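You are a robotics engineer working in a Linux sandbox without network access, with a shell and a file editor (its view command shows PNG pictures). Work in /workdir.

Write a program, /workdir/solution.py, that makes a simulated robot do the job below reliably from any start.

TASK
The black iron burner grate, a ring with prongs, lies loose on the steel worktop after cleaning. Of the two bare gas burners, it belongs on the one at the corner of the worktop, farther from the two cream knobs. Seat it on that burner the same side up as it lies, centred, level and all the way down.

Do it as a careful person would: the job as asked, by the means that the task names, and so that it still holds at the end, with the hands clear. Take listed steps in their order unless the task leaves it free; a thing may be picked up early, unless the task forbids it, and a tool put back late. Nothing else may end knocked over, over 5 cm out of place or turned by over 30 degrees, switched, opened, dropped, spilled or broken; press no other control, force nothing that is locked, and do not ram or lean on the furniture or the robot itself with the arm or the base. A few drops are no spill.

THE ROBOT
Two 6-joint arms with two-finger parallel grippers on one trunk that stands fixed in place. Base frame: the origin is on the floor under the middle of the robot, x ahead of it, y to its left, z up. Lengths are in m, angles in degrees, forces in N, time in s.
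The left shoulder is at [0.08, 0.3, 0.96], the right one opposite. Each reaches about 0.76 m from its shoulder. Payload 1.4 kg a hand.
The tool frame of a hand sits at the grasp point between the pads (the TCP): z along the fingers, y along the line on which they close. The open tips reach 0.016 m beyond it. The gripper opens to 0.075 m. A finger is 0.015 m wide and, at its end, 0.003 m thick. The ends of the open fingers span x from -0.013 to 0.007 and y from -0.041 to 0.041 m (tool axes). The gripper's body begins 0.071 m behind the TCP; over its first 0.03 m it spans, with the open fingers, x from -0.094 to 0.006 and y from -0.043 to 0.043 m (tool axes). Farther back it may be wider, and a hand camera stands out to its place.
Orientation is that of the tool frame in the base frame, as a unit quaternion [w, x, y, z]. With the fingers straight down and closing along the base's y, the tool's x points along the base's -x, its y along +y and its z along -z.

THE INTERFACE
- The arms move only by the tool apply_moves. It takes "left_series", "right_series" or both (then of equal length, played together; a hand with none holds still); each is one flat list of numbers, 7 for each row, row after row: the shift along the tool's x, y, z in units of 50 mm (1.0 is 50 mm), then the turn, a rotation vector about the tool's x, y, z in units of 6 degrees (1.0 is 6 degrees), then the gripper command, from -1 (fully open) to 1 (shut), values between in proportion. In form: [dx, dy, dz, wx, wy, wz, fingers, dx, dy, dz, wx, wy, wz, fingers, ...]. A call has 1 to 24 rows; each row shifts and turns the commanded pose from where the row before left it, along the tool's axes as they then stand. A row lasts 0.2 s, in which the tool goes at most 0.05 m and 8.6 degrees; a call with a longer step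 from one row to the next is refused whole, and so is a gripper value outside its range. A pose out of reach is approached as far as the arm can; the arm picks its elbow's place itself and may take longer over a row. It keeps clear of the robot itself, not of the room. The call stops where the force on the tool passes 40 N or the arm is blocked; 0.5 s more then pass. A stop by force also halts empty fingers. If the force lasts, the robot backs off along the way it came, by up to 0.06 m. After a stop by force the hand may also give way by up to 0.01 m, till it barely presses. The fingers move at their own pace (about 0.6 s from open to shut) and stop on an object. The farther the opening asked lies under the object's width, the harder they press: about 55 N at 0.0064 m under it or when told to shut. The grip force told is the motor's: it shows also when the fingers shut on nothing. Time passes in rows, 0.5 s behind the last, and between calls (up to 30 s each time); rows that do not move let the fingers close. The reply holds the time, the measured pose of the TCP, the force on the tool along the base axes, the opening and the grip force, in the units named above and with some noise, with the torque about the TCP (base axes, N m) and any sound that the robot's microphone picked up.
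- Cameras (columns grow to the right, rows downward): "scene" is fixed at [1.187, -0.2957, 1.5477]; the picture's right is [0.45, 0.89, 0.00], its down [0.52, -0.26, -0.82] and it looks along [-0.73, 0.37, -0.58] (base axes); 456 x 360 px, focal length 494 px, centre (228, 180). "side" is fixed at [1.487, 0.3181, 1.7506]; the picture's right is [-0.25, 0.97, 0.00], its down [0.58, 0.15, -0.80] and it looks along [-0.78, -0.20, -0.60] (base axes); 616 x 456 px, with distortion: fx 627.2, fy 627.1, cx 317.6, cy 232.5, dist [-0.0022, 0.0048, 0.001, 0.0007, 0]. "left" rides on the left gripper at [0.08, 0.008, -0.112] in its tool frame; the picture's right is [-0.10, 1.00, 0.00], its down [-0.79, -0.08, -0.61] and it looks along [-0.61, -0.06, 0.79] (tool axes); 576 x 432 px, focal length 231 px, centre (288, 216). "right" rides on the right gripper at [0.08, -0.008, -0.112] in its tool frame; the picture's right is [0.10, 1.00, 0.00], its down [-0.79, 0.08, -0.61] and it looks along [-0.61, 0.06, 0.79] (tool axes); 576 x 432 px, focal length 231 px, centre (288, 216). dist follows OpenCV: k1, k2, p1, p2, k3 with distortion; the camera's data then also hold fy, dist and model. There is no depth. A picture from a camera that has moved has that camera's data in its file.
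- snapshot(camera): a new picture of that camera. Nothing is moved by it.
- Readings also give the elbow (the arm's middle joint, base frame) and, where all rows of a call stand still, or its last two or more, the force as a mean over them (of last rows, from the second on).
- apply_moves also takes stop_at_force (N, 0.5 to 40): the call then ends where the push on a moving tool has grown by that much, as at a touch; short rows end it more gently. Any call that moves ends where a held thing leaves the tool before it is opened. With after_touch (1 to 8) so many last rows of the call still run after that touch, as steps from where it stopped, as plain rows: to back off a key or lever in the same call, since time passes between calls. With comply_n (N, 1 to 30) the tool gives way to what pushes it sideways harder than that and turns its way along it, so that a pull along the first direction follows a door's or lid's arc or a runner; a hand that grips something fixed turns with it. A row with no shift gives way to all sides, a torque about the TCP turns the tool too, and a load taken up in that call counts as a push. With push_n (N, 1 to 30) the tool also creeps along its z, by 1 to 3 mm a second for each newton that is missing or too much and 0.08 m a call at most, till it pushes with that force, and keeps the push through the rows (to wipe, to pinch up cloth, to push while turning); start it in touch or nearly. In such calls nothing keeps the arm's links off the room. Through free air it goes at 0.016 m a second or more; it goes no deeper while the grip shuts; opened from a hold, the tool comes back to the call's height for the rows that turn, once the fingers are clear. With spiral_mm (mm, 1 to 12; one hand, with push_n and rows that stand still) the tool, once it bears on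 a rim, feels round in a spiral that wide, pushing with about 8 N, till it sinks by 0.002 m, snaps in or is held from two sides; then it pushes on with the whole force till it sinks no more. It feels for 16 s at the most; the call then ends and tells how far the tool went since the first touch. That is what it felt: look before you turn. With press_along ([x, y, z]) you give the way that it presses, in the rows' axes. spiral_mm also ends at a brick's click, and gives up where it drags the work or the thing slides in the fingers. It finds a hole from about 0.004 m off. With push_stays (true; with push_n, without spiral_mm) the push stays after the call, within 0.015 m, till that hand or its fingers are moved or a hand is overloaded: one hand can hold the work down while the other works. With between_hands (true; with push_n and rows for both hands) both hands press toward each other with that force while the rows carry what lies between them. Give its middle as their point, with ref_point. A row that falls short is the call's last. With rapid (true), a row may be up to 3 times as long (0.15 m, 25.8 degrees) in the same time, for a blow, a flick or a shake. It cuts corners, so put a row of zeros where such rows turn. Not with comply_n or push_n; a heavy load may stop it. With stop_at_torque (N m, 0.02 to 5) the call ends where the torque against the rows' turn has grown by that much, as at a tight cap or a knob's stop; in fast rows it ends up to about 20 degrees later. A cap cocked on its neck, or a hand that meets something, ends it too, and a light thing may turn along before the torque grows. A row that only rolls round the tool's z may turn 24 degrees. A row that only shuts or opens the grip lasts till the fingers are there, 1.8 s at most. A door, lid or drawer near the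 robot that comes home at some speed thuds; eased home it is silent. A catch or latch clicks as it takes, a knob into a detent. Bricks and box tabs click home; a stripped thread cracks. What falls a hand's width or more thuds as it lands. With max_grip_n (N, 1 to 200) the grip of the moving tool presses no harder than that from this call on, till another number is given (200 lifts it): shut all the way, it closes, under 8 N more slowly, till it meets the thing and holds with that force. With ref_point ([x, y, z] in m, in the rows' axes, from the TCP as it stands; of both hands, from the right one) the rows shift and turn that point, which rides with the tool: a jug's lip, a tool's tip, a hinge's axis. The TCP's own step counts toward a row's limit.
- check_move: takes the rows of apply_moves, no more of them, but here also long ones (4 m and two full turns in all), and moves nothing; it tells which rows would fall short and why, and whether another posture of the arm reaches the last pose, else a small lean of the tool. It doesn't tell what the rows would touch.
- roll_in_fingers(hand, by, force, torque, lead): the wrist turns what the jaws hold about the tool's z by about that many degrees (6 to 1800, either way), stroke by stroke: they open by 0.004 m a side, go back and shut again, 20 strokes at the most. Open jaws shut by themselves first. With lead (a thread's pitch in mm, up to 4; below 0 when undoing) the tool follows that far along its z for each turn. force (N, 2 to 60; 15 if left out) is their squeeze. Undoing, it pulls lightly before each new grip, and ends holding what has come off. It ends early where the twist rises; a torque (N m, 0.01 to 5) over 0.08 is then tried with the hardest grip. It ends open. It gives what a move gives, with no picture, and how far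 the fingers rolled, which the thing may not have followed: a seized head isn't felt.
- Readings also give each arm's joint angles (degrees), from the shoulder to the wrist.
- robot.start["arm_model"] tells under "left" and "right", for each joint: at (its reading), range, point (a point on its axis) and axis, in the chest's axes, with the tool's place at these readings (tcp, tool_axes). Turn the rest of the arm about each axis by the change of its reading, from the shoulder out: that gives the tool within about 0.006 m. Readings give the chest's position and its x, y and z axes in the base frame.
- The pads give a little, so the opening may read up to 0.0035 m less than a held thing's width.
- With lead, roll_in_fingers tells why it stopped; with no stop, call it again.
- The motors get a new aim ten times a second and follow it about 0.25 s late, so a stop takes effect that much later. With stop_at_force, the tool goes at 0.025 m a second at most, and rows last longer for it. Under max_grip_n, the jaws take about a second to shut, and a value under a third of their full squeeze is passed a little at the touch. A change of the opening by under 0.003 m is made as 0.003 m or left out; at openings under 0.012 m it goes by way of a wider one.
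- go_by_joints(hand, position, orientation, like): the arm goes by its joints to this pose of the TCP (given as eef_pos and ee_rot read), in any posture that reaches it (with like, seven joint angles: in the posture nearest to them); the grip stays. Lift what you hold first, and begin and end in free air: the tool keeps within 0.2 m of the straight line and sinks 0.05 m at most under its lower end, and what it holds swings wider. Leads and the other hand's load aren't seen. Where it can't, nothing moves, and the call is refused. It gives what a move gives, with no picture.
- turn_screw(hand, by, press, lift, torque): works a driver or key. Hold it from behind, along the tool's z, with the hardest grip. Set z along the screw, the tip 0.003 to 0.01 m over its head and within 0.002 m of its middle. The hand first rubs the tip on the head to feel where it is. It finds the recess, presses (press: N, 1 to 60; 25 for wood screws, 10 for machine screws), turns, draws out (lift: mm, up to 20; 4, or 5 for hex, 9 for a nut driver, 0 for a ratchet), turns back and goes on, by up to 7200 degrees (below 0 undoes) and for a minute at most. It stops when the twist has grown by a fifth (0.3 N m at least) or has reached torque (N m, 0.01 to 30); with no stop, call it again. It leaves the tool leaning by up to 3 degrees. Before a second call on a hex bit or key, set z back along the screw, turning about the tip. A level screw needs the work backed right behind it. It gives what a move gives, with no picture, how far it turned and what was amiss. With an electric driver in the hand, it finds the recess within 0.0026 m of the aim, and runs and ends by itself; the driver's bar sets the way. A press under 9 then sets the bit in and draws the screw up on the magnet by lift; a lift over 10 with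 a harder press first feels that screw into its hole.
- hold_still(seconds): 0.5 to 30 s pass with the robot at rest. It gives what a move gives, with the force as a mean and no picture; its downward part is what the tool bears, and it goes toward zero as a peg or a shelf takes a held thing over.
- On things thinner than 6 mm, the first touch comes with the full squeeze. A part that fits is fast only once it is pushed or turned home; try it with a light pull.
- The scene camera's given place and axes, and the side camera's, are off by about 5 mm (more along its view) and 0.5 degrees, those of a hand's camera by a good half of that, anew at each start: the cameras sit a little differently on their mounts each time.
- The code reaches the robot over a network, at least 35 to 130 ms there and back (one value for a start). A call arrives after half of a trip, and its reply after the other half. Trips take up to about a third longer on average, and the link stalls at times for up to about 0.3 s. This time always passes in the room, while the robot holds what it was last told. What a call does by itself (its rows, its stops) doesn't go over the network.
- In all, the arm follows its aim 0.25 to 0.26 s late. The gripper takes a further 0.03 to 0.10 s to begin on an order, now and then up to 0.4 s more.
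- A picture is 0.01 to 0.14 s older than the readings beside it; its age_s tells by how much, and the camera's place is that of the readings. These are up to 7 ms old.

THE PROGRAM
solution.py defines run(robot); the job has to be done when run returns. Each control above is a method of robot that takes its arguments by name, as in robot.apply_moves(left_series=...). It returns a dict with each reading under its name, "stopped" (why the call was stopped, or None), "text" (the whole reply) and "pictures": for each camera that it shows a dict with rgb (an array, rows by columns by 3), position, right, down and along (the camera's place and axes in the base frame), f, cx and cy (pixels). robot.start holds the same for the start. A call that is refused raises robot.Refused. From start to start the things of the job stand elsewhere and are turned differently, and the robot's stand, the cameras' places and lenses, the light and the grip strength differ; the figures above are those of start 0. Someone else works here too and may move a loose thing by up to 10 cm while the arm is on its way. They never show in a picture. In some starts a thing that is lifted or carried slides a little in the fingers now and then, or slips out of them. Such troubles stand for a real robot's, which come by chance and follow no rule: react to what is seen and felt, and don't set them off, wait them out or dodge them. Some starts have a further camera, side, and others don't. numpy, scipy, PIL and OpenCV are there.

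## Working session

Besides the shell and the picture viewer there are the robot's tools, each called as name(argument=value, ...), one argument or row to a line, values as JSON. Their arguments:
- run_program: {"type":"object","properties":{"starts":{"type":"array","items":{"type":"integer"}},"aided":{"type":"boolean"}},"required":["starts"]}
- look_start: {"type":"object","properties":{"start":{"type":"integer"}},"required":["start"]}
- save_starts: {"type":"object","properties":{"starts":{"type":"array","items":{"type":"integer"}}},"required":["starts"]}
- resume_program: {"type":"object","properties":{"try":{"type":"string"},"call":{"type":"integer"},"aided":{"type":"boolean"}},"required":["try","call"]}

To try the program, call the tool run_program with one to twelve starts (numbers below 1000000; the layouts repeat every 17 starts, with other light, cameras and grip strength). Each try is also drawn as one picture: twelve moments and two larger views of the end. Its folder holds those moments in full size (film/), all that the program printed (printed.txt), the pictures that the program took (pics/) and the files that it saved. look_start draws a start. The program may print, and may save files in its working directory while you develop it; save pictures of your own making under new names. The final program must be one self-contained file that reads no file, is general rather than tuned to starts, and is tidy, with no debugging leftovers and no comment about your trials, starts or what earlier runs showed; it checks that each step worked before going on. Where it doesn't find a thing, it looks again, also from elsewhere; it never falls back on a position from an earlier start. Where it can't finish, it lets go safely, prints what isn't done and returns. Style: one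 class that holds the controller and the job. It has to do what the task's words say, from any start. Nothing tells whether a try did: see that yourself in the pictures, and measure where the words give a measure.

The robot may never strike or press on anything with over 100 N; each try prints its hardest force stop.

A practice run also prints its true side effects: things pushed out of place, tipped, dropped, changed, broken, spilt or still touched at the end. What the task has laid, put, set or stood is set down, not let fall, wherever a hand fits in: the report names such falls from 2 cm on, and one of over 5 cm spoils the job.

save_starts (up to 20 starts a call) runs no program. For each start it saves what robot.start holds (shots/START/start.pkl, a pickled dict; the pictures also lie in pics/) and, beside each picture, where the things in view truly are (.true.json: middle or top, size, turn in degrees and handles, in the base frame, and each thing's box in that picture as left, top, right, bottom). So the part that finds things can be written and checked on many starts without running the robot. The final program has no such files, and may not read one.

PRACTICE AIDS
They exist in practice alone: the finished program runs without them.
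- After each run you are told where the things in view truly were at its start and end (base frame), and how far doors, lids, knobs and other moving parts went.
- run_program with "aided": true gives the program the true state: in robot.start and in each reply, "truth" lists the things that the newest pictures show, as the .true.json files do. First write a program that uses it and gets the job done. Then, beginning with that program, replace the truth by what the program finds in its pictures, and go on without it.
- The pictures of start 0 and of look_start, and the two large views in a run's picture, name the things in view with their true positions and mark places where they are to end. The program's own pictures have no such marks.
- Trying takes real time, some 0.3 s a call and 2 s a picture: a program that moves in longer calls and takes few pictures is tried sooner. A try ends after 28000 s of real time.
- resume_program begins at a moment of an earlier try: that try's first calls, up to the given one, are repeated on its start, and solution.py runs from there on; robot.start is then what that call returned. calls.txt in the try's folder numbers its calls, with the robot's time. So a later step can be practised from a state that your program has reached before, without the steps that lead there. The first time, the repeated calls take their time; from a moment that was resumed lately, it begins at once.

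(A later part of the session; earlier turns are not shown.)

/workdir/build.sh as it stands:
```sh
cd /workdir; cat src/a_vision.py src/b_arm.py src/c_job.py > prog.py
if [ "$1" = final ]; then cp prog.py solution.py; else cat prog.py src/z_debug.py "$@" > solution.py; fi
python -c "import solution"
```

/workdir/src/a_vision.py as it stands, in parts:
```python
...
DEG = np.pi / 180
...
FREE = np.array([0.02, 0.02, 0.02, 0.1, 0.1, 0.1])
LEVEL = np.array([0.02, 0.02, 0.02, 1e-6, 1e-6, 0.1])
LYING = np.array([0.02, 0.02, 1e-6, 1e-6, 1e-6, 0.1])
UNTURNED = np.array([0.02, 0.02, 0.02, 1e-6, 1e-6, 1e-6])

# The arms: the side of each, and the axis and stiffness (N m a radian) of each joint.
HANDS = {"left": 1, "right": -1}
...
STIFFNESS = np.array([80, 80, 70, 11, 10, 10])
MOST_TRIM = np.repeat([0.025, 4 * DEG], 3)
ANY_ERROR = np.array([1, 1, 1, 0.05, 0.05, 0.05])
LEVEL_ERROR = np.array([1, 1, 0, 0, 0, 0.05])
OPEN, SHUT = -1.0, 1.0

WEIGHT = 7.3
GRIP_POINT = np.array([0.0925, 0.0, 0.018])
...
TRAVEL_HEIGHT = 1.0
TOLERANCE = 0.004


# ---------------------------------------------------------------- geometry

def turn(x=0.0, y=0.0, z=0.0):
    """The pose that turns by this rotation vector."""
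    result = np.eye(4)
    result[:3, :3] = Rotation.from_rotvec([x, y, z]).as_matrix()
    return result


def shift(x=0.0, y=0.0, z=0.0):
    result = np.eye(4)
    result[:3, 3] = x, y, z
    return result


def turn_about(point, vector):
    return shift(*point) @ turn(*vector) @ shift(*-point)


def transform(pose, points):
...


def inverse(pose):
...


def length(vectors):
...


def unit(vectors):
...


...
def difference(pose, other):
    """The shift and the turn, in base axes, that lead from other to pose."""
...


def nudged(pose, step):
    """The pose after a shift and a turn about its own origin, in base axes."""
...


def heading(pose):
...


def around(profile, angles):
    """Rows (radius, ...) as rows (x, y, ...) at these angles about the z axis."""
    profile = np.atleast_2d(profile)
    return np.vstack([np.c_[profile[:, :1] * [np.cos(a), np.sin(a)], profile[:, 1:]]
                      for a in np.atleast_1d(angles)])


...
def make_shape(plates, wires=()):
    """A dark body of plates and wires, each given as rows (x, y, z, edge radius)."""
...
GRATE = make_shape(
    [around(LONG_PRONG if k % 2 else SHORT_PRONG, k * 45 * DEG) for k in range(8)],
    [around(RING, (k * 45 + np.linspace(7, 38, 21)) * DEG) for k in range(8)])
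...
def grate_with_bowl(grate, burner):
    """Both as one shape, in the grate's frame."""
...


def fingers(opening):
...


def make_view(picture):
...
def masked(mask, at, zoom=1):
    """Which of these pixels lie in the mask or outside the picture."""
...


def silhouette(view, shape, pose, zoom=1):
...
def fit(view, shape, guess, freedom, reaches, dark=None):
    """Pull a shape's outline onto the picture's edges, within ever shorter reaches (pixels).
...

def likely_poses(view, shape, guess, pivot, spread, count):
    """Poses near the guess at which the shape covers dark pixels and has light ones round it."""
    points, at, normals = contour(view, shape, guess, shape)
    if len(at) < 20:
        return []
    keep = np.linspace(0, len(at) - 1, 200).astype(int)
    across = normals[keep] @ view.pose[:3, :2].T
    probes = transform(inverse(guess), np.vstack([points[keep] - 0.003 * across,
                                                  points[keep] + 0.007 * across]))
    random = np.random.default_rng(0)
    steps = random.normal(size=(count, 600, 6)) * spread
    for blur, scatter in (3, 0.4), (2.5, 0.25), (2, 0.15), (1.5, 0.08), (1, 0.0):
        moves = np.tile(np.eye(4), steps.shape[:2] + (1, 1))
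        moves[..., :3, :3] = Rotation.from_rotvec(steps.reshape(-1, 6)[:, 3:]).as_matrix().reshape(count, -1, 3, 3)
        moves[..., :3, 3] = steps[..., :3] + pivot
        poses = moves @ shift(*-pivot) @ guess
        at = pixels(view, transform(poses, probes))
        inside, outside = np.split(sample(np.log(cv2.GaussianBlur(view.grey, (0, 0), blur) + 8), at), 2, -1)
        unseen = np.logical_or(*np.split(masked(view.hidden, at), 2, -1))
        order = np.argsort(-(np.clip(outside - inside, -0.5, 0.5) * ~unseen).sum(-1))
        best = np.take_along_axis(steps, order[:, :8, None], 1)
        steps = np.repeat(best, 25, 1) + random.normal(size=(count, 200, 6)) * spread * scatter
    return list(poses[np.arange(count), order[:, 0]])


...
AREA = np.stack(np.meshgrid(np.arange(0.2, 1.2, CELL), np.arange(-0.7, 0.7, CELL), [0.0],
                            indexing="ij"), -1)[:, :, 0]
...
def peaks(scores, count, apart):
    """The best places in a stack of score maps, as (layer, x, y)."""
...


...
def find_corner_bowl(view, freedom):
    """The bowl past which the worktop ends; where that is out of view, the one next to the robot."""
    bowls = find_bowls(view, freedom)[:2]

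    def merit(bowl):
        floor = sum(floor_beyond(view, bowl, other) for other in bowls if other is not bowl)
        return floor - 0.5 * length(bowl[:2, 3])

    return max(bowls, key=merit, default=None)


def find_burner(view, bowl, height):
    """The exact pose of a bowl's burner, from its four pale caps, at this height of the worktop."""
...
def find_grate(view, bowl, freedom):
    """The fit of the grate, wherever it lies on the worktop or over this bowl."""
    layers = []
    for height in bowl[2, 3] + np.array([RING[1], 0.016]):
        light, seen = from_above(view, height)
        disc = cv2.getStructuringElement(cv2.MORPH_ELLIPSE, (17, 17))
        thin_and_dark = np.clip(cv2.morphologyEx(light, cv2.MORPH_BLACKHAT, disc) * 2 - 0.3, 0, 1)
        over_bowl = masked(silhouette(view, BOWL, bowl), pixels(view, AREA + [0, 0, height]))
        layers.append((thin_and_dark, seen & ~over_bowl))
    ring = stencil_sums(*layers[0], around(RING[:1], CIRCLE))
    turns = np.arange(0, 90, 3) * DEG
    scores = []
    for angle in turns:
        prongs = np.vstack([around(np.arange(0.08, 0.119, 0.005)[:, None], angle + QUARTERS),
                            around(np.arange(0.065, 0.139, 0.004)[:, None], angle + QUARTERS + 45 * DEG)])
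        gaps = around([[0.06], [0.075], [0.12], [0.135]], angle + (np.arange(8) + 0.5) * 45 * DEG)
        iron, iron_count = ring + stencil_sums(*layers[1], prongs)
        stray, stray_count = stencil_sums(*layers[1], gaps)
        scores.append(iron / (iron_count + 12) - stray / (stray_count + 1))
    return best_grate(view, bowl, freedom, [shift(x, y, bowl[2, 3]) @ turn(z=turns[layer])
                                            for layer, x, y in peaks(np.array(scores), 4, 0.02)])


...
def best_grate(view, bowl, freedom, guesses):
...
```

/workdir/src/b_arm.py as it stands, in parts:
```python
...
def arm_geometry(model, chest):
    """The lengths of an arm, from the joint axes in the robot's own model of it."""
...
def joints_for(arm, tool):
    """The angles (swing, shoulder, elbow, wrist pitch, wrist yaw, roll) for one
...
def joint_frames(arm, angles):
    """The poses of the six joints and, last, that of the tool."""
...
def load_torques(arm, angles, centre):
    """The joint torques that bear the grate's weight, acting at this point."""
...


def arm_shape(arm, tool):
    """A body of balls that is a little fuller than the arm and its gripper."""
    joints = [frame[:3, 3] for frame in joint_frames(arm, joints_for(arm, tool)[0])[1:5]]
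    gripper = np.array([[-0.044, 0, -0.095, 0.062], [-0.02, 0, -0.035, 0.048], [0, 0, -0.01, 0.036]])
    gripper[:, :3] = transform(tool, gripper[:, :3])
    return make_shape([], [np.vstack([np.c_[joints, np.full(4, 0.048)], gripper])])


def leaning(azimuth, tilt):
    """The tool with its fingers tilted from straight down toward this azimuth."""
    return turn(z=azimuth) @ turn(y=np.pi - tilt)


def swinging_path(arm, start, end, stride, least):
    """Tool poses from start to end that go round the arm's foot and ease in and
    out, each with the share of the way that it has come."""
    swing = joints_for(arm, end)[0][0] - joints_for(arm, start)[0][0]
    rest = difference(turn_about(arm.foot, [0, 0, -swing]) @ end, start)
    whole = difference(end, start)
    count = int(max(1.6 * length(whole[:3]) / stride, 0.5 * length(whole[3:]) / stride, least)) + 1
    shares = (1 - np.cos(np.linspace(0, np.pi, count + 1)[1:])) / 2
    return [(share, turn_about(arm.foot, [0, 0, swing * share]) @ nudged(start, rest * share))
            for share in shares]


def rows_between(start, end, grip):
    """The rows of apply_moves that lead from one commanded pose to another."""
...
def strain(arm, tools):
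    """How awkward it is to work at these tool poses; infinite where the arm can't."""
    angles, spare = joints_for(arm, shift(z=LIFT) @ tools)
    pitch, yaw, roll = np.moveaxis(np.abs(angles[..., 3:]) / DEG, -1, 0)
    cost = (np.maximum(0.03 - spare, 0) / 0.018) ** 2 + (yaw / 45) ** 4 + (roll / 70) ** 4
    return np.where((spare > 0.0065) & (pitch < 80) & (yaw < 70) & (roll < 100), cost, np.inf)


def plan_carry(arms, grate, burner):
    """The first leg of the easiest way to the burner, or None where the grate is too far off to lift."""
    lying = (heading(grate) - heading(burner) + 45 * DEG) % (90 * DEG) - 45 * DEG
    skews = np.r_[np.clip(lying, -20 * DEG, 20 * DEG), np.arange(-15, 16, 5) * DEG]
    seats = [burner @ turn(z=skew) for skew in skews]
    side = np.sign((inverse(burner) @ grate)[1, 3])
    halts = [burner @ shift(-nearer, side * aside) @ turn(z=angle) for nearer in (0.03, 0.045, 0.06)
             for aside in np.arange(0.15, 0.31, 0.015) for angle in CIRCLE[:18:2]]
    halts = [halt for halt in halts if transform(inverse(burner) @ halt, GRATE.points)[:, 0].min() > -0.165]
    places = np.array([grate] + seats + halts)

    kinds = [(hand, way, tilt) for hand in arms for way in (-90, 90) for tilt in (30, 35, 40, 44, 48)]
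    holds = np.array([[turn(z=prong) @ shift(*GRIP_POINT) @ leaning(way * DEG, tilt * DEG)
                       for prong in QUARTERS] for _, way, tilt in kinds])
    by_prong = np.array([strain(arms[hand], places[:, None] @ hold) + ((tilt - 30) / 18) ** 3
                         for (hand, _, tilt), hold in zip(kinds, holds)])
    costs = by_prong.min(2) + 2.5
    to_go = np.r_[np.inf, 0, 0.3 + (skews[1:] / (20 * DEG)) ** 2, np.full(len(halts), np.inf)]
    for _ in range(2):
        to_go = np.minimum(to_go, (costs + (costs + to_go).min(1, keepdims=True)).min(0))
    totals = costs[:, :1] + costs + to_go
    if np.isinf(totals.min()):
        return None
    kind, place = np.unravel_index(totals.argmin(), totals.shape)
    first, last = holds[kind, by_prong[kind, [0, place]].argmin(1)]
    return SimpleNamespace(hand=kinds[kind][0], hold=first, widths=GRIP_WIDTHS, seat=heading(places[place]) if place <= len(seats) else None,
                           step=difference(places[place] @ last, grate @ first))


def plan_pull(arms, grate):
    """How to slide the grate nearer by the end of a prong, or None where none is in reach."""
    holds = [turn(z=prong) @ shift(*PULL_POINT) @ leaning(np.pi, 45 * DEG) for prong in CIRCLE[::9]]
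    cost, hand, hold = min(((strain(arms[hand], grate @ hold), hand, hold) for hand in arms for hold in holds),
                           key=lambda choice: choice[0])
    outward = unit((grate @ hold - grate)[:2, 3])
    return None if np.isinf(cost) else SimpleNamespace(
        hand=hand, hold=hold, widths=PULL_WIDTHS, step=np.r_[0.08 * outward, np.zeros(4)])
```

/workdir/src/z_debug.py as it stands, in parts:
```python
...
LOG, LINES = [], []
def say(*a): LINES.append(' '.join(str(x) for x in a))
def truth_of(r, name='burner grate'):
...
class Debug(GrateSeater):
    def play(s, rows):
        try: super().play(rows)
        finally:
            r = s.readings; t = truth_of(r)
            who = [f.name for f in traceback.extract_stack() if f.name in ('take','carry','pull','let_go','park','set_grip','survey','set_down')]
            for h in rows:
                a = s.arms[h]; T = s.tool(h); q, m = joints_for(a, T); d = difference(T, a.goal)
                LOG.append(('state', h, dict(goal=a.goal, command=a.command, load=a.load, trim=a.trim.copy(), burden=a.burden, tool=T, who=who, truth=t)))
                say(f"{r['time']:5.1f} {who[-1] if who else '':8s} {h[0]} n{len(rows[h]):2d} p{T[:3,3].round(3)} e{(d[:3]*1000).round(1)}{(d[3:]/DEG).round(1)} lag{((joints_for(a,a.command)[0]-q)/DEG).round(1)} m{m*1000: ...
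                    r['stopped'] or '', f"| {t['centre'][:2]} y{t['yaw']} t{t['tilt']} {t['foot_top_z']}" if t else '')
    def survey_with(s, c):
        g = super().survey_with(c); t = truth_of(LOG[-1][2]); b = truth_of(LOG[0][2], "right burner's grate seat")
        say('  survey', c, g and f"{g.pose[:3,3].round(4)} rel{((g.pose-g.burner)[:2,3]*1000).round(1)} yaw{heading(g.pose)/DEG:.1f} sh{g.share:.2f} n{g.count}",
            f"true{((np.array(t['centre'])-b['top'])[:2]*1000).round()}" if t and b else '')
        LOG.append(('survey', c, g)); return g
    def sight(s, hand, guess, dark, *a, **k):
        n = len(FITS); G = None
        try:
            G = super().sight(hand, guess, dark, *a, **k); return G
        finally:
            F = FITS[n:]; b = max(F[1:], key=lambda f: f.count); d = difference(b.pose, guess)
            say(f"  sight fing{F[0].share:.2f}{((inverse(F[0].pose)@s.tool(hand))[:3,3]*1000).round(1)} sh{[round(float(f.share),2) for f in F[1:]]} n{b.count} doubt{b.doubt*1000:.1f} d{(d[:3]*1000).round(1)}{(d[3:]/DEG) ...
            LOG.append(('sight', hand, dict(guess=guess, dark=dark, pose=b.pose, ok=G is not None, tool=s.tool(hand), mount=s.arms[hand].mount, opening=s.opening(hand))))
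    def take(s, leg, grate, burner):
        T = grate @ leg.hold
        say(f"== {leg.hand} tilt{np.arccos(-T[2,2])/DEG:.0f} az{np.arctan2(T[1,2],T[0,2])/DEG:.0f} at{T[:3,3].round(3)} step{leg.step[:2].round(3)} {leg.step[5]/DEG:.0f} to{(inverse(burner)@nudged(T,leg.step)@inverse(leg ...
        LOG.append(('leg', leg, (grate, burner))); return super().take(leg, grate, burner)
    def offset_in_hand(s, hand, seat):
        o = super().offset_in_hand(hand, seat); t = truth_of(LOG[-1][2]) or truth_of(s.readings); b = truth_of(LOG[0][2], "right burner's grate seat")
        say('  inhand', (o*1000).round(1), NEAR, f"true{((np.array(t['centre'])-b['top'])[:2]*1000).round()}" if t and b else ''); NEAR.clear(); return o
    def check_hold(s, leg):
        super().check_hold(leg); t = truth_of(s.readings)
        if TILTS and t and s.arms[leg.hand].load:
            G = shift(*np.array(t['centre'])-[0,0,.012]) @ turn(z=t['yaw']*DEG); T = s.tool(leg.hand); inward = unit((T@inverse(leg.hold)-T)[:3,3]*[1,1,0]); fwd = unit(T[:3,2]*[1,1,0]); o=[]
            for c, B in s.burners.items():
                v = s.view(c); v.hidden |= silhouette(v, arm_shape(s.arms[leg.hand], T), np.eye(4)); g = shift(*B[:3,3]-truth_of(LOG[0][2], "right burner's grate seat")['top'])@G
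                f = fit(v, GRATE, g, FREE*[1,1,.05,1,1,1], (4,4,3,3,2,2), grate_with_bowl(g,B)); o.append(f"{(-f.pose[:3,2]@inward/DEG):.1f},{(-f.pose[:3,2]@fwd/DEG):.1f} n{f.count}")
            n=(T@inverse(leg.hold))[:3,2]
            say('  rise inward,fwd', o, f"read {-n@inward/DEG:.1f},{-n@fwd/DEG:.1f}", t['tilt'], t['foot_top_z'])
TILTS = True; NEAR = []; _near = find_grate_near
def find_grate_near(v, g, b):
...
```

View /workdir/my/a.png

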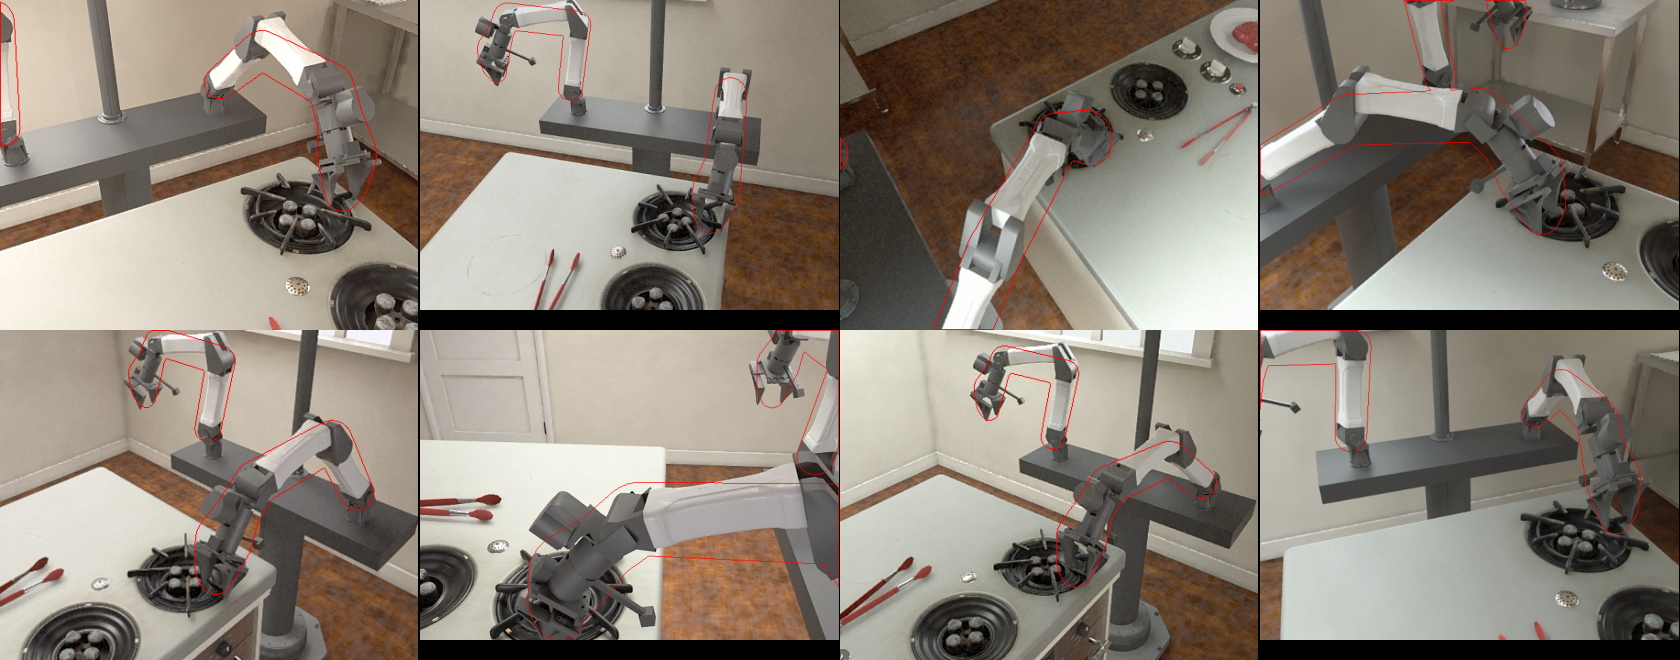

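```bash
cd /workdir; python - <<'E'
s=open('src/a_vision.py').read()
a=s.index('    return best_grate(view, bowl, freedom, [shift')
s=s[:a]+'''    scores = np.array(scores)
    on_bowl = np.where(length(AREA[..., :2] - bowl[:2, 3]) < 0.025, scores, -np.inf)
    fits = []
    for layer, x, y in {*peaks(scores, 4, 0.02), *peaks(on_bowl, 3, 0.008)}:
        guess = shift(x, y, bowl[2, 3]) @ turn(z=turns[layer])
        for reaches in (4, 3, 2), (3, 2, 2):
            grate = fit(view, GRATE, guess, freedom, reaches, grate_with_bowl(guess, bowl))
            guess = grate.pose
        fits.append(grate)
    return max((grate for grate in fits if grate.share > 0.5 and grate.count > 40),
               key=lambda grate: grate.count, default=None)


def find_both(view):
    """The fit of the grate and the pose of its burner in a fixed camera's view."""
    bowl = find_corner_bowl(view, UNTURNED)
    grate = None if bowl is None else find_grate(view, bowl, LEVEL)
    return grate, grate and find_burner(view, bowl, grate.pose[2, 3])


def find_both_aslant(view):
    """The same in a hand's view, which is first turned until what it shows lies level."""
    def level(pose):
        correction = turn_about(view.pose[:3, 3], np.cross(pose[:3, 2], [0, 0, 1]))
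        view.pose = correction @ view.pose
        return correction @ pose

    bowl = find_corner_bowl(view, FREE)
    grate = None if bowl is None else find_grate(view, level(bowl), FREE)
    if grate is None:
        return None, None
    level(grate.pose)
    return find_both(view)
'''
s=s.replace('''    return max(bowls, key=merit, default=None)
''','''    bowl = max(bowls, key=merit, default=None)
    return None if bowl is None or length(bowl[:2, 3]) > 0.82 else bowl
''')
s=s.replace('''def around(''','''def slant(pose):
    return np.arccos(min(pose[2, 2], 1.0))


def around(''')
a=s.index('WEIGHT = 7.3'); b=s.index('# ---------------------------------------------------------------- geometry')
s=s[:a]+'''# Where the fingers take a prong that lies along x, and what they then read.
GRIP_POINT, GRIP_WIDTHS = np.array([0.0925, 0.003, 0.0205]), (0.052, 0.061)
PULL_POINT, PULL_WIDTHS = np.array([0.115, 0.0, 0.021]), (0.003, 0.013)

WEIGHT = 7.3
LIFT = 0.018
TRAVEL_HEIGHT = 1.0
TOLERANCE = 0.004
ROUNDS = 12


'''+s[b:]
open('src/a_vision.py','w').write(s)

s=open('src/b_arm.py').read()
a=s.index('def arm_shape'); b=s.index('def leaning')
s=s[:a]+'''def arm_shape(arm, tool):
    """Strings of balls, a little fuller than the arm, its gripper and its camera."""
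    def balls(frame, *rows):
        rows = np.array(rows)
        return np.c_[transform(frame, rows[:, :3]), rows[:, 3]]

    frames = joint_frames(arm, joints_for(arm, tool)[0])
    links = [balls(frame, [0, 0, 0, 0.048]) for frame in frames[1:5]]
    gripper = balls(tool, [-0.044, 0, -0.095, 0.062], [-0.02, 0, -0.035, 0.048], [0, 0, -0.01, 0.036])
    return make_shape([], [np.vstack(links + [gripper]),
                           balls(frames[4], [0, 0, 0, 0.04], [-0.065, 0, 0, 0.04]),
                           balls(tool, [0, 0, -0.15, 0.012], [0.08, 0, -0.12, 0.022])])


'''+s[b:]
s=s.replace('''    angles, spare = joints_for(arm, shift(z=LIFT) @ tools)
''','''    angles, spare = joints_for(arm, shift(z=LIFT) @ tools)
    spare = spare - arm.shortfall
''')
s=s.replace('''for way in (-90, 90) for tilt''','''for way in (-1, 1) for tilt''').replace('''shift(*GRIP_POINT) @ leaning(way * DEG, tilt * DEG)''','''shift(*GRIP_POINT * [1, -way, 1]) @ leaning(way * 90 * DEG, tilt * DEG)''')
a=s.index('    return SimpleNamespace(hand=kinds'); b=s.index('def plan_pull')
s=s[:a]+'''    return SimpleNamespace(hand=kinds[kind][0], hold=first, start=grate @ first, end=places[place] @ last,
                           lifts=True, seats=place <= len(seats))


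'''+s[b:]
a=s.index('    outward = unit((grate @ hold')
s=s[:a]+'''    start = grate @ hold
    end = shift(*0.08 * unit((start - grate)[:2, 3])) @ start
    return None if np.isinf(cost) else SimpleNamespace(hand=hand, hold=hold, start=start, end=end, lifts=False)
'''
open('src/b_arm.py','w').write(s)
E
cat > src/c_job.py <<'E'


# ---------------------------------------------------------------- the job

class GrateSeater:
    """Moves the arms and does the job. A step that didn't work raises RuntimeError."""

    def __init__(self, robot):
        self.robot = robot
        self.readings = robot.start
        self.cameras = [name for name in robot.start["pictures"] if name not in HANDS]
        self.burners = {}
        self.hand_at_work = None
        self.hands_out = list(HANDS)
        self.arms = {hand: arm_geometry(robot.start["arm_model"][hand], robot.start["chest position"])
                     for hand in HANDS}
        for hand, arm in self.arms.items():
            arm.grip, arm.burden, arm.shortfall = OPEN, np.zeros(3), 0.0
            arm.mount, arm.mount_count = np.eye(4), 0
            self.restart_from_readings(hand)

    # Moving

    def tool(self, hand):
        w, x, y, z = self.readings[f"{hand}_ee_rot"]
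        return shift(*self.readings[f"{hand}_eef_pos"]) @ turn(*Rotation.from_quat([x, y, z, w]).as_rotvec())

    def opening(self, hand):
        return self.readings[f"{hand}_grip_width"]

    def restart_from_readings(self, hand):
        arm = self.arms[hand]
        arm.goal = arm.command = self.tool(hand)
        arm.load, arm.trim = 0.0, np.zeros(6)

    def rows_to(self, hand, goal, load, trim, stride):
        """Rows that lead the soft joints by as much as the borne share of the grate makes them sag."""
        arm, rows = self.arms[hand], []
        for share, pose in swinging_path(arm, arm.goal, goal, stride, 6 * abs(load - arm.load)):
            angles = joints_for(arm, nudged(pose, arm.trim + share * (trim - arm.trim)))[0]
            sag = load_torques(arm, angles, transform(pose, arm.burden)[0]) / STIFFNESS
            command = joint_frames(arm, angles + sag * (arm.load + share * (load - arm.load)))[-1]
            rows += rows_between(arm.command, command, arm.grip)
            arm.command = command
        arm.goal, arm.load, arm.trim = goal, load, trim
        return rows

    def play(self, rows):
        count = max(map(len, rows.values()))
        for hand in rows:
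            rows[hand] += [np.r_[np.zeros(6), self.arms[hand].grip]] * (count - len(rows[hand]))
        for first in range(0, count, 24):
            self.readings = self.robot.apply_moves(
                **{f"{hand}_series": np.ravel(rows[hand][first:first + 24]).tolist() for hand in rows})
            if self.readings["stopped"] or "out of reach" in self.readings["text"]:
                for hand in rows:
                    self.restart_from_readings(hand)
                raise RuntimeError(self.readings["stopped"] or "a pose was out of reach")

    def move(self, goals, load=0.0, trim=np.zeros(6), stride=0.045):
        self.play({hand: self.rows_to(hand, goal, load, trim, stride) for hand, goal in goals.items()})

    def move_exactly(self, hand, goal, within, load=0.0, stride=0.015, weights=ANY_ERROR):
        """Move, then trim the command until the readings agree with the goal."""
        trim = self.arms[hand].trim
        for _ in range(4):
            self.move({hand: goal}, load, trim, stride)
            error = difference(goal, self.tool(hand))
            if length(error * weights) < within:
                return
            trim = np.clip(trim + error * (weights > 0), -MOST_TRIM, MOST_TRIM)
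        if length(error * weights) > 0.03:
            raise RuntimeError(f"the {hand} hand was held back")

    def set_grip(self, hand, grip):
        self.arms[hand].grip = grip
        self.play({hand: [np.r_[np.zeros(6), grip]] * 3})

    def ease_down(self, hand):
        """Give in to the held grate until the worktop bears it and the hand sinks no further."""
        for _ in range(6):
            before = self.tool(hand)
            self.move({hand: shift(z=-0.008) @ before})
            if (before - self.tool(hand))[2, 3] < 0.002:
                return

    def clear_hands(self):
        """Let go of the grate where it lies, draw back and swing the hands out of the cameras' way."""
        hand = self.hand_at_work
        if hand:
            if self.arms[hand].grip == SHUT and self.opening(hand) > 0.002:
                self.ease_down(hand)
            self.set_grip(hand, OPEN)
            self.move({hand: shift(z=0.01) @ self.tool(hand) @ shift(z=-0.06)}, stride=0.025)
            self.hand_at_work = None
        if self.hands_out:
            self.move({hand: shift(z=max(0, TRAVEL_HEIGHT - self.tool(hand)[2, 3])) @ self.arms[hand].goal
                       for hand in self.hands_out})
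            self.move({hand: resting(self.arms[hand], HANDS[hand] * 75 * DEG, TRAVEL_HEIGHT + 0.02)
                       for hand in self.hands_out})
            self.hands_out = []

    # Looking

    def view(self, camera):
        """A new picture with the robot masked. A hand's own fingers tell how its camera sits."""
        view = make_view(self.robot.snapshot(camera=camera)["pictures"][camera])
        if camera not in HANDS:
            for hand, arm in self.arms.items():
                view.hidden |= silhouette(view, arm_shape(arm, self.tool(hand)), np.eye(4))
            return view
        arm, tool, shape = self.arms[camera], self.tool(camera), fingers(self.opening(camera))
        view.hidden[int(view.centre[1] + 0.3 * view.focal[1]):] = 1
        seen = fit(view, shape, tool, 0.3 * UNTURNED, WIDE_REACHES)
        if seen.share > 0.6 and seen.count > arm.mount_count:
            arm.mount, arm.mount_count = inverse(seen.pose) @ tool, seen.count
        view.pose = tool @ arm.mount @ inverse(tool) @ view.pose
        view.hidden |= cv2.dilate(silhouette(view, shape, tool), np.ones((11, 11), np.uint8))
        return view

    def look_from_afar(self):
        """The poses of the grate and of its burner by the fixed cameras, or None.

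        Each camera measures from the burner as it first saw it, so that its own error drops out."""
        found = []
        for camera in self.cameras:
            view, burner = self.view(camera), self.burners.get(camera)
            grate, burner = find_both(view) if burner is None else (find_grate(view, burner, LYING), burner)
            self.burners[camera] = burner
            if grate and burner is not None:
                found.append((grate.count, grate.pose, burner))
        if not found:
            return None
        counts, grates, burners = map(np.array, zip(*found))
        offsets, best = (grates - burners)[:, :2, 3], counts.argmax()
        mean = np.average(offsets, 0, counts * (length(offsets - offsets[best]) < 0.008))
        return grates[best], shift(*offsets[best] - mean) @ burners[best]

    def look_by_hand(self, hand, swing):
        self.hands_out = [hand]
        self.move({hand: resting(self.arms[hand], -HANDS[hand] * swing, LOOKOUT_HEIGHT)})
        grate, burner = find_both_aslant(self.view(hand))
        self.clear_hands()
        return None if burner is None else (grate.pose, burner)

    def survey(self):
        """The poses of the grate and of its burner, from wherever they can be seen."""
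        found = self.look_from_afar() or self.look_from_afar()
        for swing in 25 * DEG, 40 * DEG:
            for hand in HANDS:
                found = found or self.look_by_hand(hand, swing)
        if not found:
            raise RuntimeError("the grate or its burner isn't to be seen")
        return found

    def sight(self, hand, guess, dark, rough=False):
        """The grate's pose near a guess, as this hand's camera and readings have it."""
        view, guesses = self.view(hand), [guess]
        if rough:
            guesses += likely_poses(view, dark, guess, self.tool(hand)[:3, 3])
        best = max((fit(view, GRATE, pose, FREE, WIDE_REACHES, dark) for pose in guesses),
                   key=lambda grate: grate.count)
        if best.share < 0.5:
            raise RuntimeError("the grate isn't where it was seen")
        return best.pose

    # Handling

    def take(self, leg, grate, burner):
        """Bring the fingers round the prong by sight and shut them."""
        hand, arm, dark = leg.hand, self.arms[leg.hand], grate_with_bowl(grate, burner)
        self.hands_out = [hand]
        self.move({hand: shift(z=0.05) @ leg.start @ shift(z=-0.06)})
        grate = self.sight(hand, grate, dark, rough=True)
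        planned, spare = joints_for(arm, np.array([leg.start, grate @ leg.hold]))[1]
        arm.shortfall = max(arm.shortfall, planned - spare)
        if spare < 0.006:
            raise RuntimeError("the prong is farther off than it seemed")
        self.hand_at_work = hand
        self.move_exactly(hand, grate @ leg.hold @ shift(z=-0.04), 0.005, stride=0.025)
        grate = self.sight(hand, grate, dark)
        for _ in range(3):
            self.move_exactly(hand, grate @ leg.hold, 0.002)
            grate = self.sight(hand, grate, dark)
            miss = (inverse(self.tool(hand)) @ grate @ leg.hold)[:3, 3]
            if length(miss * [1, 0.5, 1]) < 0.003:
                self.set_grip(hand, SHUT)
                self.check_hold(leg)
                return
        raise RuntimeError("the fingers didn't get round the prong")

    def check_hold(self, leg):
        least, most = GRIP_WIDTHS if leg.lifts else PULL_WIDTHS
        if not least < self.opening(leg.hand) < most:
            raise RuntimeError("the fingers don't hold the prong")

    def carry(self, leg):
        """Lift the held grate just clear of the worktop, carry it and set it down."""
        self.arms[leg.hand].burden = inverse(leg.hold)[:3, 3]
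        start = self.tool(leg.hand)
        end = end_as_read(self.arms[leg.hand], leg, start)
        for pose in start, end:
            self.move_exactly(leg.hand, shift(z=LIFT) @ pose, 0.005, load=1.0, stride=0.025)
            self.check_hold(leg)
        self.set_down(leg, end)
        if leg.seats:
            self.centre(leg)

    def set_down(self, leg, pose):
        self.move_exactly(leg.hand, shift(z=0.003) @ pose, 0.0015, load=1.0, stride=0.005, weights=LEVEL_ERROR)
        self.move({leg.hand: shift(z=-0.006) @ pose})
        self.check_hold(leg)

    def centre(self, leg):
        """Shift the held grate to the burner's middle, as far as the cameras see past the arm."""
        for _ in range(4):
            found = self.look_from_afar()
            if not found:
                return
            grate, burner = found
            way = (burner - grate)[:2, 3]
            if not 0.6 * TOLERANCE < length(way) < 0.04:
                return
            self.set_down(leg, shift(*way) @ self.tool(leg.hand))

    def pull(self, leg):
        self.move({leg.hand: end_as_read(self.arms[leg.hand], leg, self.tool(leg.hand))}, stride=0.012)
        self.check_hold(leg)

    def advance(self, grate, burner):
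        """Take the grate one leg of its way."""
        leg = plan_carry(self.arms, grate, burner) or plan_pull(self.arms, grate)
        if leg is None:
            raise RuntimeError("the grate is out of reach")
        self.take(leg, grate, burner)
        if leg.lifts:
            self.carry(leg)
        else:
            self.pull(leg)

    def work(self):
        state = "the grate wasn't found"
        for rounds_left in range(ROUNDS, -1, -1):
            try:
                self.clear_hands()
                grate, burner = self.survey()
                offset = length((grate - burner)[:2, 3])
                state = f"the grate was last seen {1000 * offset:.0f} mm from the corner burner's middle"
                if offset < TOLERANCE:
                    print(f"Done: {state}.")
                    return
                if rounds_left:
                    self.advance(grate, burner)
            except (RuntimeError, self.robot.Refused) as trouble:
                print(f"A step failed: {trouble}.")
        print(f"Not done, the grate isn't seated: {state}.")


def run(robot):
    GrateSeater(robot).work()
E
python - <<'E'
s=open('/workdir/src/b_arm.py').read()
s=s.replace('''def swinging_path(''','''def resting(arm, swing, height):
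    """The tool drawn in toward its arm's foot, at this swing of the arm."""
    return shift(*arm.foot[:2], height) @ turn(z=swing) @ shift(0.3) @ leaning(0, 35 * DEG)


def end_as_read(arm, leg, start):
    """What the readings will be at the end of a leg, if the joints read as wrongly as at its start."""
    read, planned_start, planned_end = joints_for(arm, np.array([start, leg.start, leg.end]))[0]
    end = joint_frames(arm, planned_end + read - planned_start)[-1]
    end[:3, 3] = (leg.end + start - leg.start)[:3, 3]
    return end


def swinging_path(''')
open('/workdir/src/b_arm.py','w').write(s)
s=open('/workdir/src/a_vision.py').read()
s=s.replace('TOLERANCE = 0.004','LOOKOUT_HEIGHT = 1.15\nTOLERANCE = 0.004')
s=s.replace('''1e-6, 1e-6, 1e-6])
''','''1e-6, 1e-6, 1e-6])
WIDE_REACHES = 10, 8, 6, 4, 3, 2, 2
''')
s=s.replace('def likely_poses(view, shape, guess, pivot, spread, count):','def likely_poses(view, shape, guess, pivot, count=5):')
s=s.replace('''    random = np.random.default_rng(0)
''','''    random, spread = np.random.default_rng(0), np.repeat([0.012, 3 * DEG], 3)
''')
open('/workdir/src/a_vision.py','w').write(s)

s=open('/workdir/src/z_debug.py').read()
a=s.index('    def survey_with'); b=s.index('    def sight')
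s=s[:a]+'''    def truth_rel(s):
        t = truth_of(s.readings); b = truth_of(LOG[0][2], "right burner's grate seat")
        return f"true{((np.array(t['centre'])-b['top'])[:2]*1000).round()} t{t['tilt']}" if t and b else ''
    def look_from_afar(s):
        o = super().look_from_afar(); say('  afar', o and f"{((o[0]-o[1])[:2,3]*1000).round(1)} yaw{(heading(o[0])/DEG+45)%90-45:.0f}", NEAR, s.truth_rel()); NEAR.clear()
        LOG.append(('afar', dict(s.burners), o)); return o
    def look_by_hand(s, *a):
        o = super().look_by_hand(*a); say('  byhand', a, o and f"{o[0][:3,3].round(3)} {((o[0]-o[1])[:2,3]*1000).round(1)} yaw{(heading(o[0])/DEG+45)%90-45:.0f}", NEAR, s.truth_rel()); NEAR.clear(); return o
'''+s[b:]
s=s.replace("step{leg.step[:2].round(3)} {leg.step[5]/DEG:.0f} to{(inverse(burner)@nudged(T,leg.step)@inverse(leg.hold))[:2,3].round(3)}","turn{difference(leg.end,leg.start)[5]/DEG:.0f} to{(inverse(burner)@leg.end@inverse(leg.hold))[:2,3].round(3)} {'' if leg.lifts else 'PULL'}")
a=s.index('    def offset_in_hand'); b=s.index('    def check_hold')
s=s[:a]+s[b:]
a=s.index('TILTS = True'); b=s.index('def run')
s=s[:a]+'''TILTS = False; NEAR = []; _find = find_grate
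def find_grate(v, b, f):
    o = _find(v, b, f); NEAR.append(o and f"{((o.pose-b)[:2,3]*1000).round(1)} sh{o.share:.2f} n{o.count}"); return o
_print = print
def print(*a): say('>>', *a); _print(*a)
'''+s[b:]
s=s.replace("('take','carry','pull','let_go','park','set_grip','survey','set_down')","('take','carry','pull','ease_down','clear_hands','set_grip','survey','set_down')")
open('/workdir/src/z_debug.py','w').write(s)
E
cat > tr.sh <<'E'
sed -E 's/ +/ /g; s/\[ /[/g; s/ \]/]/g; s/ lag\[[^]]*\]//' runs/$1/trace.txt
E
bash build.sh
```

```text
(no output)
```

run_program(
  starts=[1,2,4,6,7,8,9,11,12,13,14,15],
  aided=true,
)

```text
start 1: the program ran to its end; ended at 113 s after 71 calls; force stops 0; side effects: none; picture: runs/008_start1/film.png
truly, at the start (base frame, m): burner grate middle [0.595, -0.207, 0.922], turned 61.0 degrees; right burner's grate seat top [0.629, 0.107, 0.91], turned -180.0 degrees; oven temperature dial middle [0.611, 0.22, 0.726], turned to 0.0 degrees (shut 0.0, open 260.0); drip bowl middle [0.629, 0.107, 0.893], turned -180.0 degrees
truly, at the end (base frame, m): burner grate middle [0.627, 0.11, 0.92], turned 82.0 degrees; right burner's grate seat top [0.629, 0.107, 0.91], turned -180.0 degrees
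truly, parts that move: oven temperature dial turns from 0 (shut) to 260 (open) degrees: 0 at the start, 0 to 0 on the way, 0 at the end; oven mode dial turns from 0 (shut) to 270 (open) degrees: 0 at the start, 0 to 0 on the way, 0 at the end
Done: the grate was last seen 3 mm from the corner burner's middle.

start 2: the program ran to its end; ended at 94 s after 64 calls; force stops 0; side effects: none; picture: runs/008_start2/film.png
truly, at the start (base frame, m): burner grate middle [0.6, -0.106, 0.922], turned 3.0 degrees; right burner's grate seat top [0.629, 0.107, 0.91], turned -180.0 degrees; oven temperature dial middle [0.611, 0.22, 0.726], turned to 0.0 degrees (shut 0.0, open 260.0); drip bowl middle [0.629, 0.107, 0.893], turned -180.0 degrees
truly, at the end (base frame, m): burner grate middle [0.627, 0.107, 0.92], turned 2.0 degrees; right burner's grate seat top [0.629, 0.107, 0.91], turned -180.0 degrees
truly, parts that move: oven temperature dial turns from 0 (shut) to 260 (open) degrees: 0 at the start, 0 to 0 on the way, 0 at the end; oven mode dial turns from 0 (shut) to 270 (open) degrees: 0 at the start, 0 to 0 on the way, 0 at the end
A step failed: stopped in row 7 (left hand): the held thing left the tool; the commanded pose is now the measured one.
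Done: the grate was last seen 2 mm from the corner burner's middle.

start 4: the program ran to its end; ended at 92 s after 59 calls; force stops 0; side effects: none; picture: runs/008_start4/film.png
truly, at the start (base frame, m): burner grate middle [0.558, -0.156, 0.922], turned 96.0 degrees; right burner's grate seat top [0.629, 0.107, 0.91], turned -180.0 degrees; oven temperature dial middle [0.611, 0.22, 0.726], turned to 0.0 degrees (shut 0.0, open 260.0); drip bowl middle [0.629, 0.107, 0.893], turned -180.0 degrees
truly, at the end (base frame, m): burner grate middle [0.629, 0.108, 0.92], turned 91.0 degrees; right burner's grate seat top [0.629, 0.107, 0.91], turned -180.0 degrees
truly, parts that move: oven temperature dial turns from 0 (shut) to 260 (open) degrees: 0 at the start, 0 to 0 on the way, 0 at the end; oven mode dial turns from 0 (shut) to 270 (open) degrees: 0 at the start, 0 to 0 on the way, 0 at the end
Done: the grate was last seen 0 mm from the corner burner's middle.

start 6: the program ran to its end; ended at 134 s after 93 calls; force stops 0; side effects: none; picture: runs/008_start6/film.png
truly, at the start (base frame, m): burner grate middle [0.628, -0.179, 0.922], turned 158.0 degrees; right burner's grate seat top [0.629, 0.107, 0.91], turned -180.0 degrees; oven temperature dial middle [0.611, 0.22, 0.726], turned to 0.0 degrees (shut 0.0, open 260.0); drip bowl middle [0.629, 0.107, 0.893], turned -180.0 degrees
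truly, at the end (base frame, m): burner grate middle [0.628, 0.111, 0.92], turned 172.0 degrees; right burner's grate seat top [0.629, 0.107, 0.91], turned -180.0 degrees
truly, parts that move: oven temperature dial turns from 0 (shut) to 260 (open) degrees: 0 at the start, 0 to 0 on the way, 0 at the end
A step failed: the grate isn't where it was seen.
Done: the grate was last seen 3 mm from the corner burner's middle.

start 7: the program ran to its end; ended at 130 s after 95 calls; force stops 0; side effects: none; picture: runs/008_start7/film.png
truly, at the start (base frame, m): burner grate middle [0.582, -0.121, 0.922], turned 111.0 degrees; right burner's grate seat top [0.629, 0.157, 0.91], turned -180.0 degrees; oven temperature dial middle [0.611, 0.27, 0.726], turned to 0.0 degrees (shut 0.0, open 260.0); drip bowl middle [0.629, 0.157, 0.893], turned -180.0 degrees
truly, at the end (base frame, m): burner grate middle [0.628, 0.158, 0.92], turned 175.0 degrees; right burner's grate seat top [0.629, 0.157, 0.91], turned -180.0 degrees
truly, parts that move: oven temperature dial turns from 0 (shut) to 260 (open) degrees: 0 at the start, 0 to 0 on the way, 0 at the end; oven mode dial turns from 0 (shut) to 270 (open) degrees: 0 at the start, 0 to 0 on the way, 0 at the end
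A step failed: the fingers didn't get round the prong.
A step failed: stopped in row 7 (right hand): the held thing left the tool; the commanded pose is now the measured one.
Done: the grate was last seen 1 mm from the corner burner's middle.

start 8: the program ran to its end; ended at 151 s after 110 calls; force stops 0; side effects: none; picture: runs/008_start8/film.png
truly, at the start (base frame, m): burner grate middle [0.562, -0.128, 0.922], turned -11.0 degrees; right burner's grate seat top [0.629, 0.107, 0.91], turned -180.0 degrees; oven temperature dial middle [0.611, 0.22, 0.726], turned to 0.0 degrees (shut 0.0, open 260.0); drip bowl middle [0.629, 0.107, 0.893], turned -180.0 degrees
truly, at the end (base frame, m): burner grate middle [0.626, 0.107, 0.92], turned -9.0 degrees; right burner's grate seat top [0.629, 0.107, 0.91], turned -180.0 degrees
truly, parts that move: oven temperature dial turns from 0 (shut) to 260 (open) degrees: 0 at the start, 0 to 0 on the way, 0 at the end; oven mode dial turns from 0 (shut) to 270 (open) degrees: 0 at the start, 0 to 0 on the way, 0 at the end
Done: the grate was last seen 3 mm from the corner burner's middle.

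start 9: the program ran to its end; ended at 55 s after 32 calls; force stops 0; side effects: none; picture: runs/008_start9/film.png
truly, at the start (base frame, m): burner grate middle [0.596, -0.1, 0.922], turned 17.0 degrees; right burner's grate seat top [0.629, 0.107, 0.91], turned -180.0 degrees; oven temperature dial middle [0.611, 0.22, 0.726], turned to 0.0 degrees (shut 0.0, open 260.0); drip bowl middle [0.629, 0.107, 0.893], turned -180.0 degrees
truly, at the end (base frame, m): burner grate middle [0.629, 0.108, 0.92], turned 18.0 degrees; right burner's grate seat top [0.629, 0.107, 0.91], turned -180.0 degrees
truly, parts that move: oven temperature dial turns from 0 (shut) to 260 (open) degrees: 0 at the start, 0 to 0 on the way, 0 at the end
Done: the grate was last seen 2 mm from the corner burner's middle.

start 11: the program ran to its end; ended at 53 s after 35 calls; force stops 0; side effects: none; picture: runs/008_start11/film.png
truly, at the start (base frame, m): burner grate middle [0.608, -0.162, 0.922], turned 117.0 degrees; right burner's grate seat top [0.629, 0.057, 0.91], turned -180.0 degrees; oven temperature dial middle [0.611, 0.17, 0.726], turned to 0.0 degrees (shut 0.0, open 260.0); drip bowl middle [0.629, 0.057, 0.893], turned -180.0 degrees
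truly, at the end (base frame, m): burner grate middle [0.631, 0.057, 0.92], turned 92.0 degrees; right burner's grate seat top [0.629, 0.057, 0.91], turned -180.0 degrees
truly, parts that move: oven temperature dial turns from 0 (shut) to 260 (open) degrees: 0 at the start, 0 to 0 on the way, 0 at the end
Done: the grate was last seen 2 mm from the corner burner's middle.

start 12: the program ran to its end; ended at 124 s after 79 calls; force stops 0; side effects: none; picture: runs/008_start12/film.png
truly, at the start (base frame, m): burner grate middle [0.572, -0.093, 0.922], turned -148.0 degrees; right burner's grate seat top [0.629, 0.157, 0.91], turned -180.0 degrees; oven temperature dial middle [0.611, 0.27, 0.726], turned to 0.0 degrees (shut 0.0, open 260.0); drip bowl middle [0.629, 0.157, 0.893], turned -180.0 degrees
truly, at the end (base frame, m): burner grate middle [0.63, 0.152, 0.92], turned -99.0 degrees; right burner's grate seat top [0.629, 0.157, 0.91], turned -180.0 degrees
truly, parts that move: oven temperature dial turns from 0 (shut) to 260 (open) degrees: 0 at the start, 0 to 0 on the way, 0 at the end
A step failed: the grate isn't where it was seen.
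Done: the grate was last seen 4 mm from the corner burner's middle.

start 13: the program ran to its end; ended at 67 s after 43 calls; force stops 0; side effects: none; picture: runs/008_start13/film.png
truly, at the start (base frame, m): burner grate middle [0.595, -0.159, 0.922], turned -32.0 degrees; right burner's grate seat top [0.629, 0.057, 0.91], turned -180.0 degrees; drip bowl middle [0.629, 0.057, 0.893], turned -180.0 degrees
truly, at the end (base frame, m): burner grate middle [0.629, 0.057, 0.92], turned 1.0 degrees; right burner's grate seat top [0.629, 0.057, 0.91], turned -180.0 degrees
truly, parts that move: oven temperature dial turns from 0 (shut) to 260 (open) degrees: 0 at the start, 0 to 0 on the way, 0 at the end; oven mode dial turns from 0 (shut) to 270 (open) degrees: 0 at the start, 0 to 0 on the way, 0 at the end
Done: the grate was last seen 1 mm from the corner burner's middle.

start 14: the program ran to its end; ended at 142 s after 99 calls; force stops 0; side effects: none; picture: runs/008_start14/film.png
truly, at the start (base frame, m): burner grate middle [0.675, -0.17, 0.922], turned -151.0 degrees; right burner's grate seat top [0.679, 0.157, 0.91], turned -180.0 degrees; oven temperature dial middle [0.661, 0.27, 0.726], turned to 0.0 degrees (shut 0.0, open 260.0); drip bowl middle [0.679, 0.157, 0.893], turned -180.0 degrees
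truly, at the end (base frame, m): burner grate middle [0.678, 0.161, 0.92], turned -97.0 degrees; right burner's grate seat top [0.679, 0.157, 0.91], turned -180.0 degrees
truly, parts that move: oven temperature dial turns from 0 (shut) to 260 (open) degrees: 0 at the start, 0 to 0 on the way, 0 at the end
A step failed: stopped in row 6 (left hand): the held thing left the tool; the commanded pose is now the measured one.
Done: the grate was last seen 2 mm from the corner burner's middle.

start 15: the program ran to its end; ended at 105 s after 68 calls; force stops 0; side effects: none; picture: runs/008_start15/film.png
truly, at the start (base frame, m): burner grate middle [0.686, -0.162, 0.922], turned -117.0 degrees; right burner's grate seat top [0.679, 0.157, 0.91], turned -180.0 degrees; oven temperature dial middle [0.661, 0.27, 0.726], turned to 0.0 degrees (shut 0.0, open 260.0); drip bowl middle [0.679, 0.157, 0.893], turned -180.0 degrees
truly, at the end (base frame, m): burner grate middle [0.679, 0.159, 0.92], turned -90.0 degrees; right burner's grate seat top [0.679, 0.157, 0.91], turned -180.0 degrees
truly, parts that move: oven temperature dial turns from 0 (shut) to 260 (open) degrees: 0 at the start, 0 to 0 on the way, 0 at the end; oven mode dial turns from 0 (shut) to 270 (open) degrees: 0 at the start, 0 to 0 on the way, 0 at the end
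Done: the grate was last seen 2 mm from the corner burner's middle.
```

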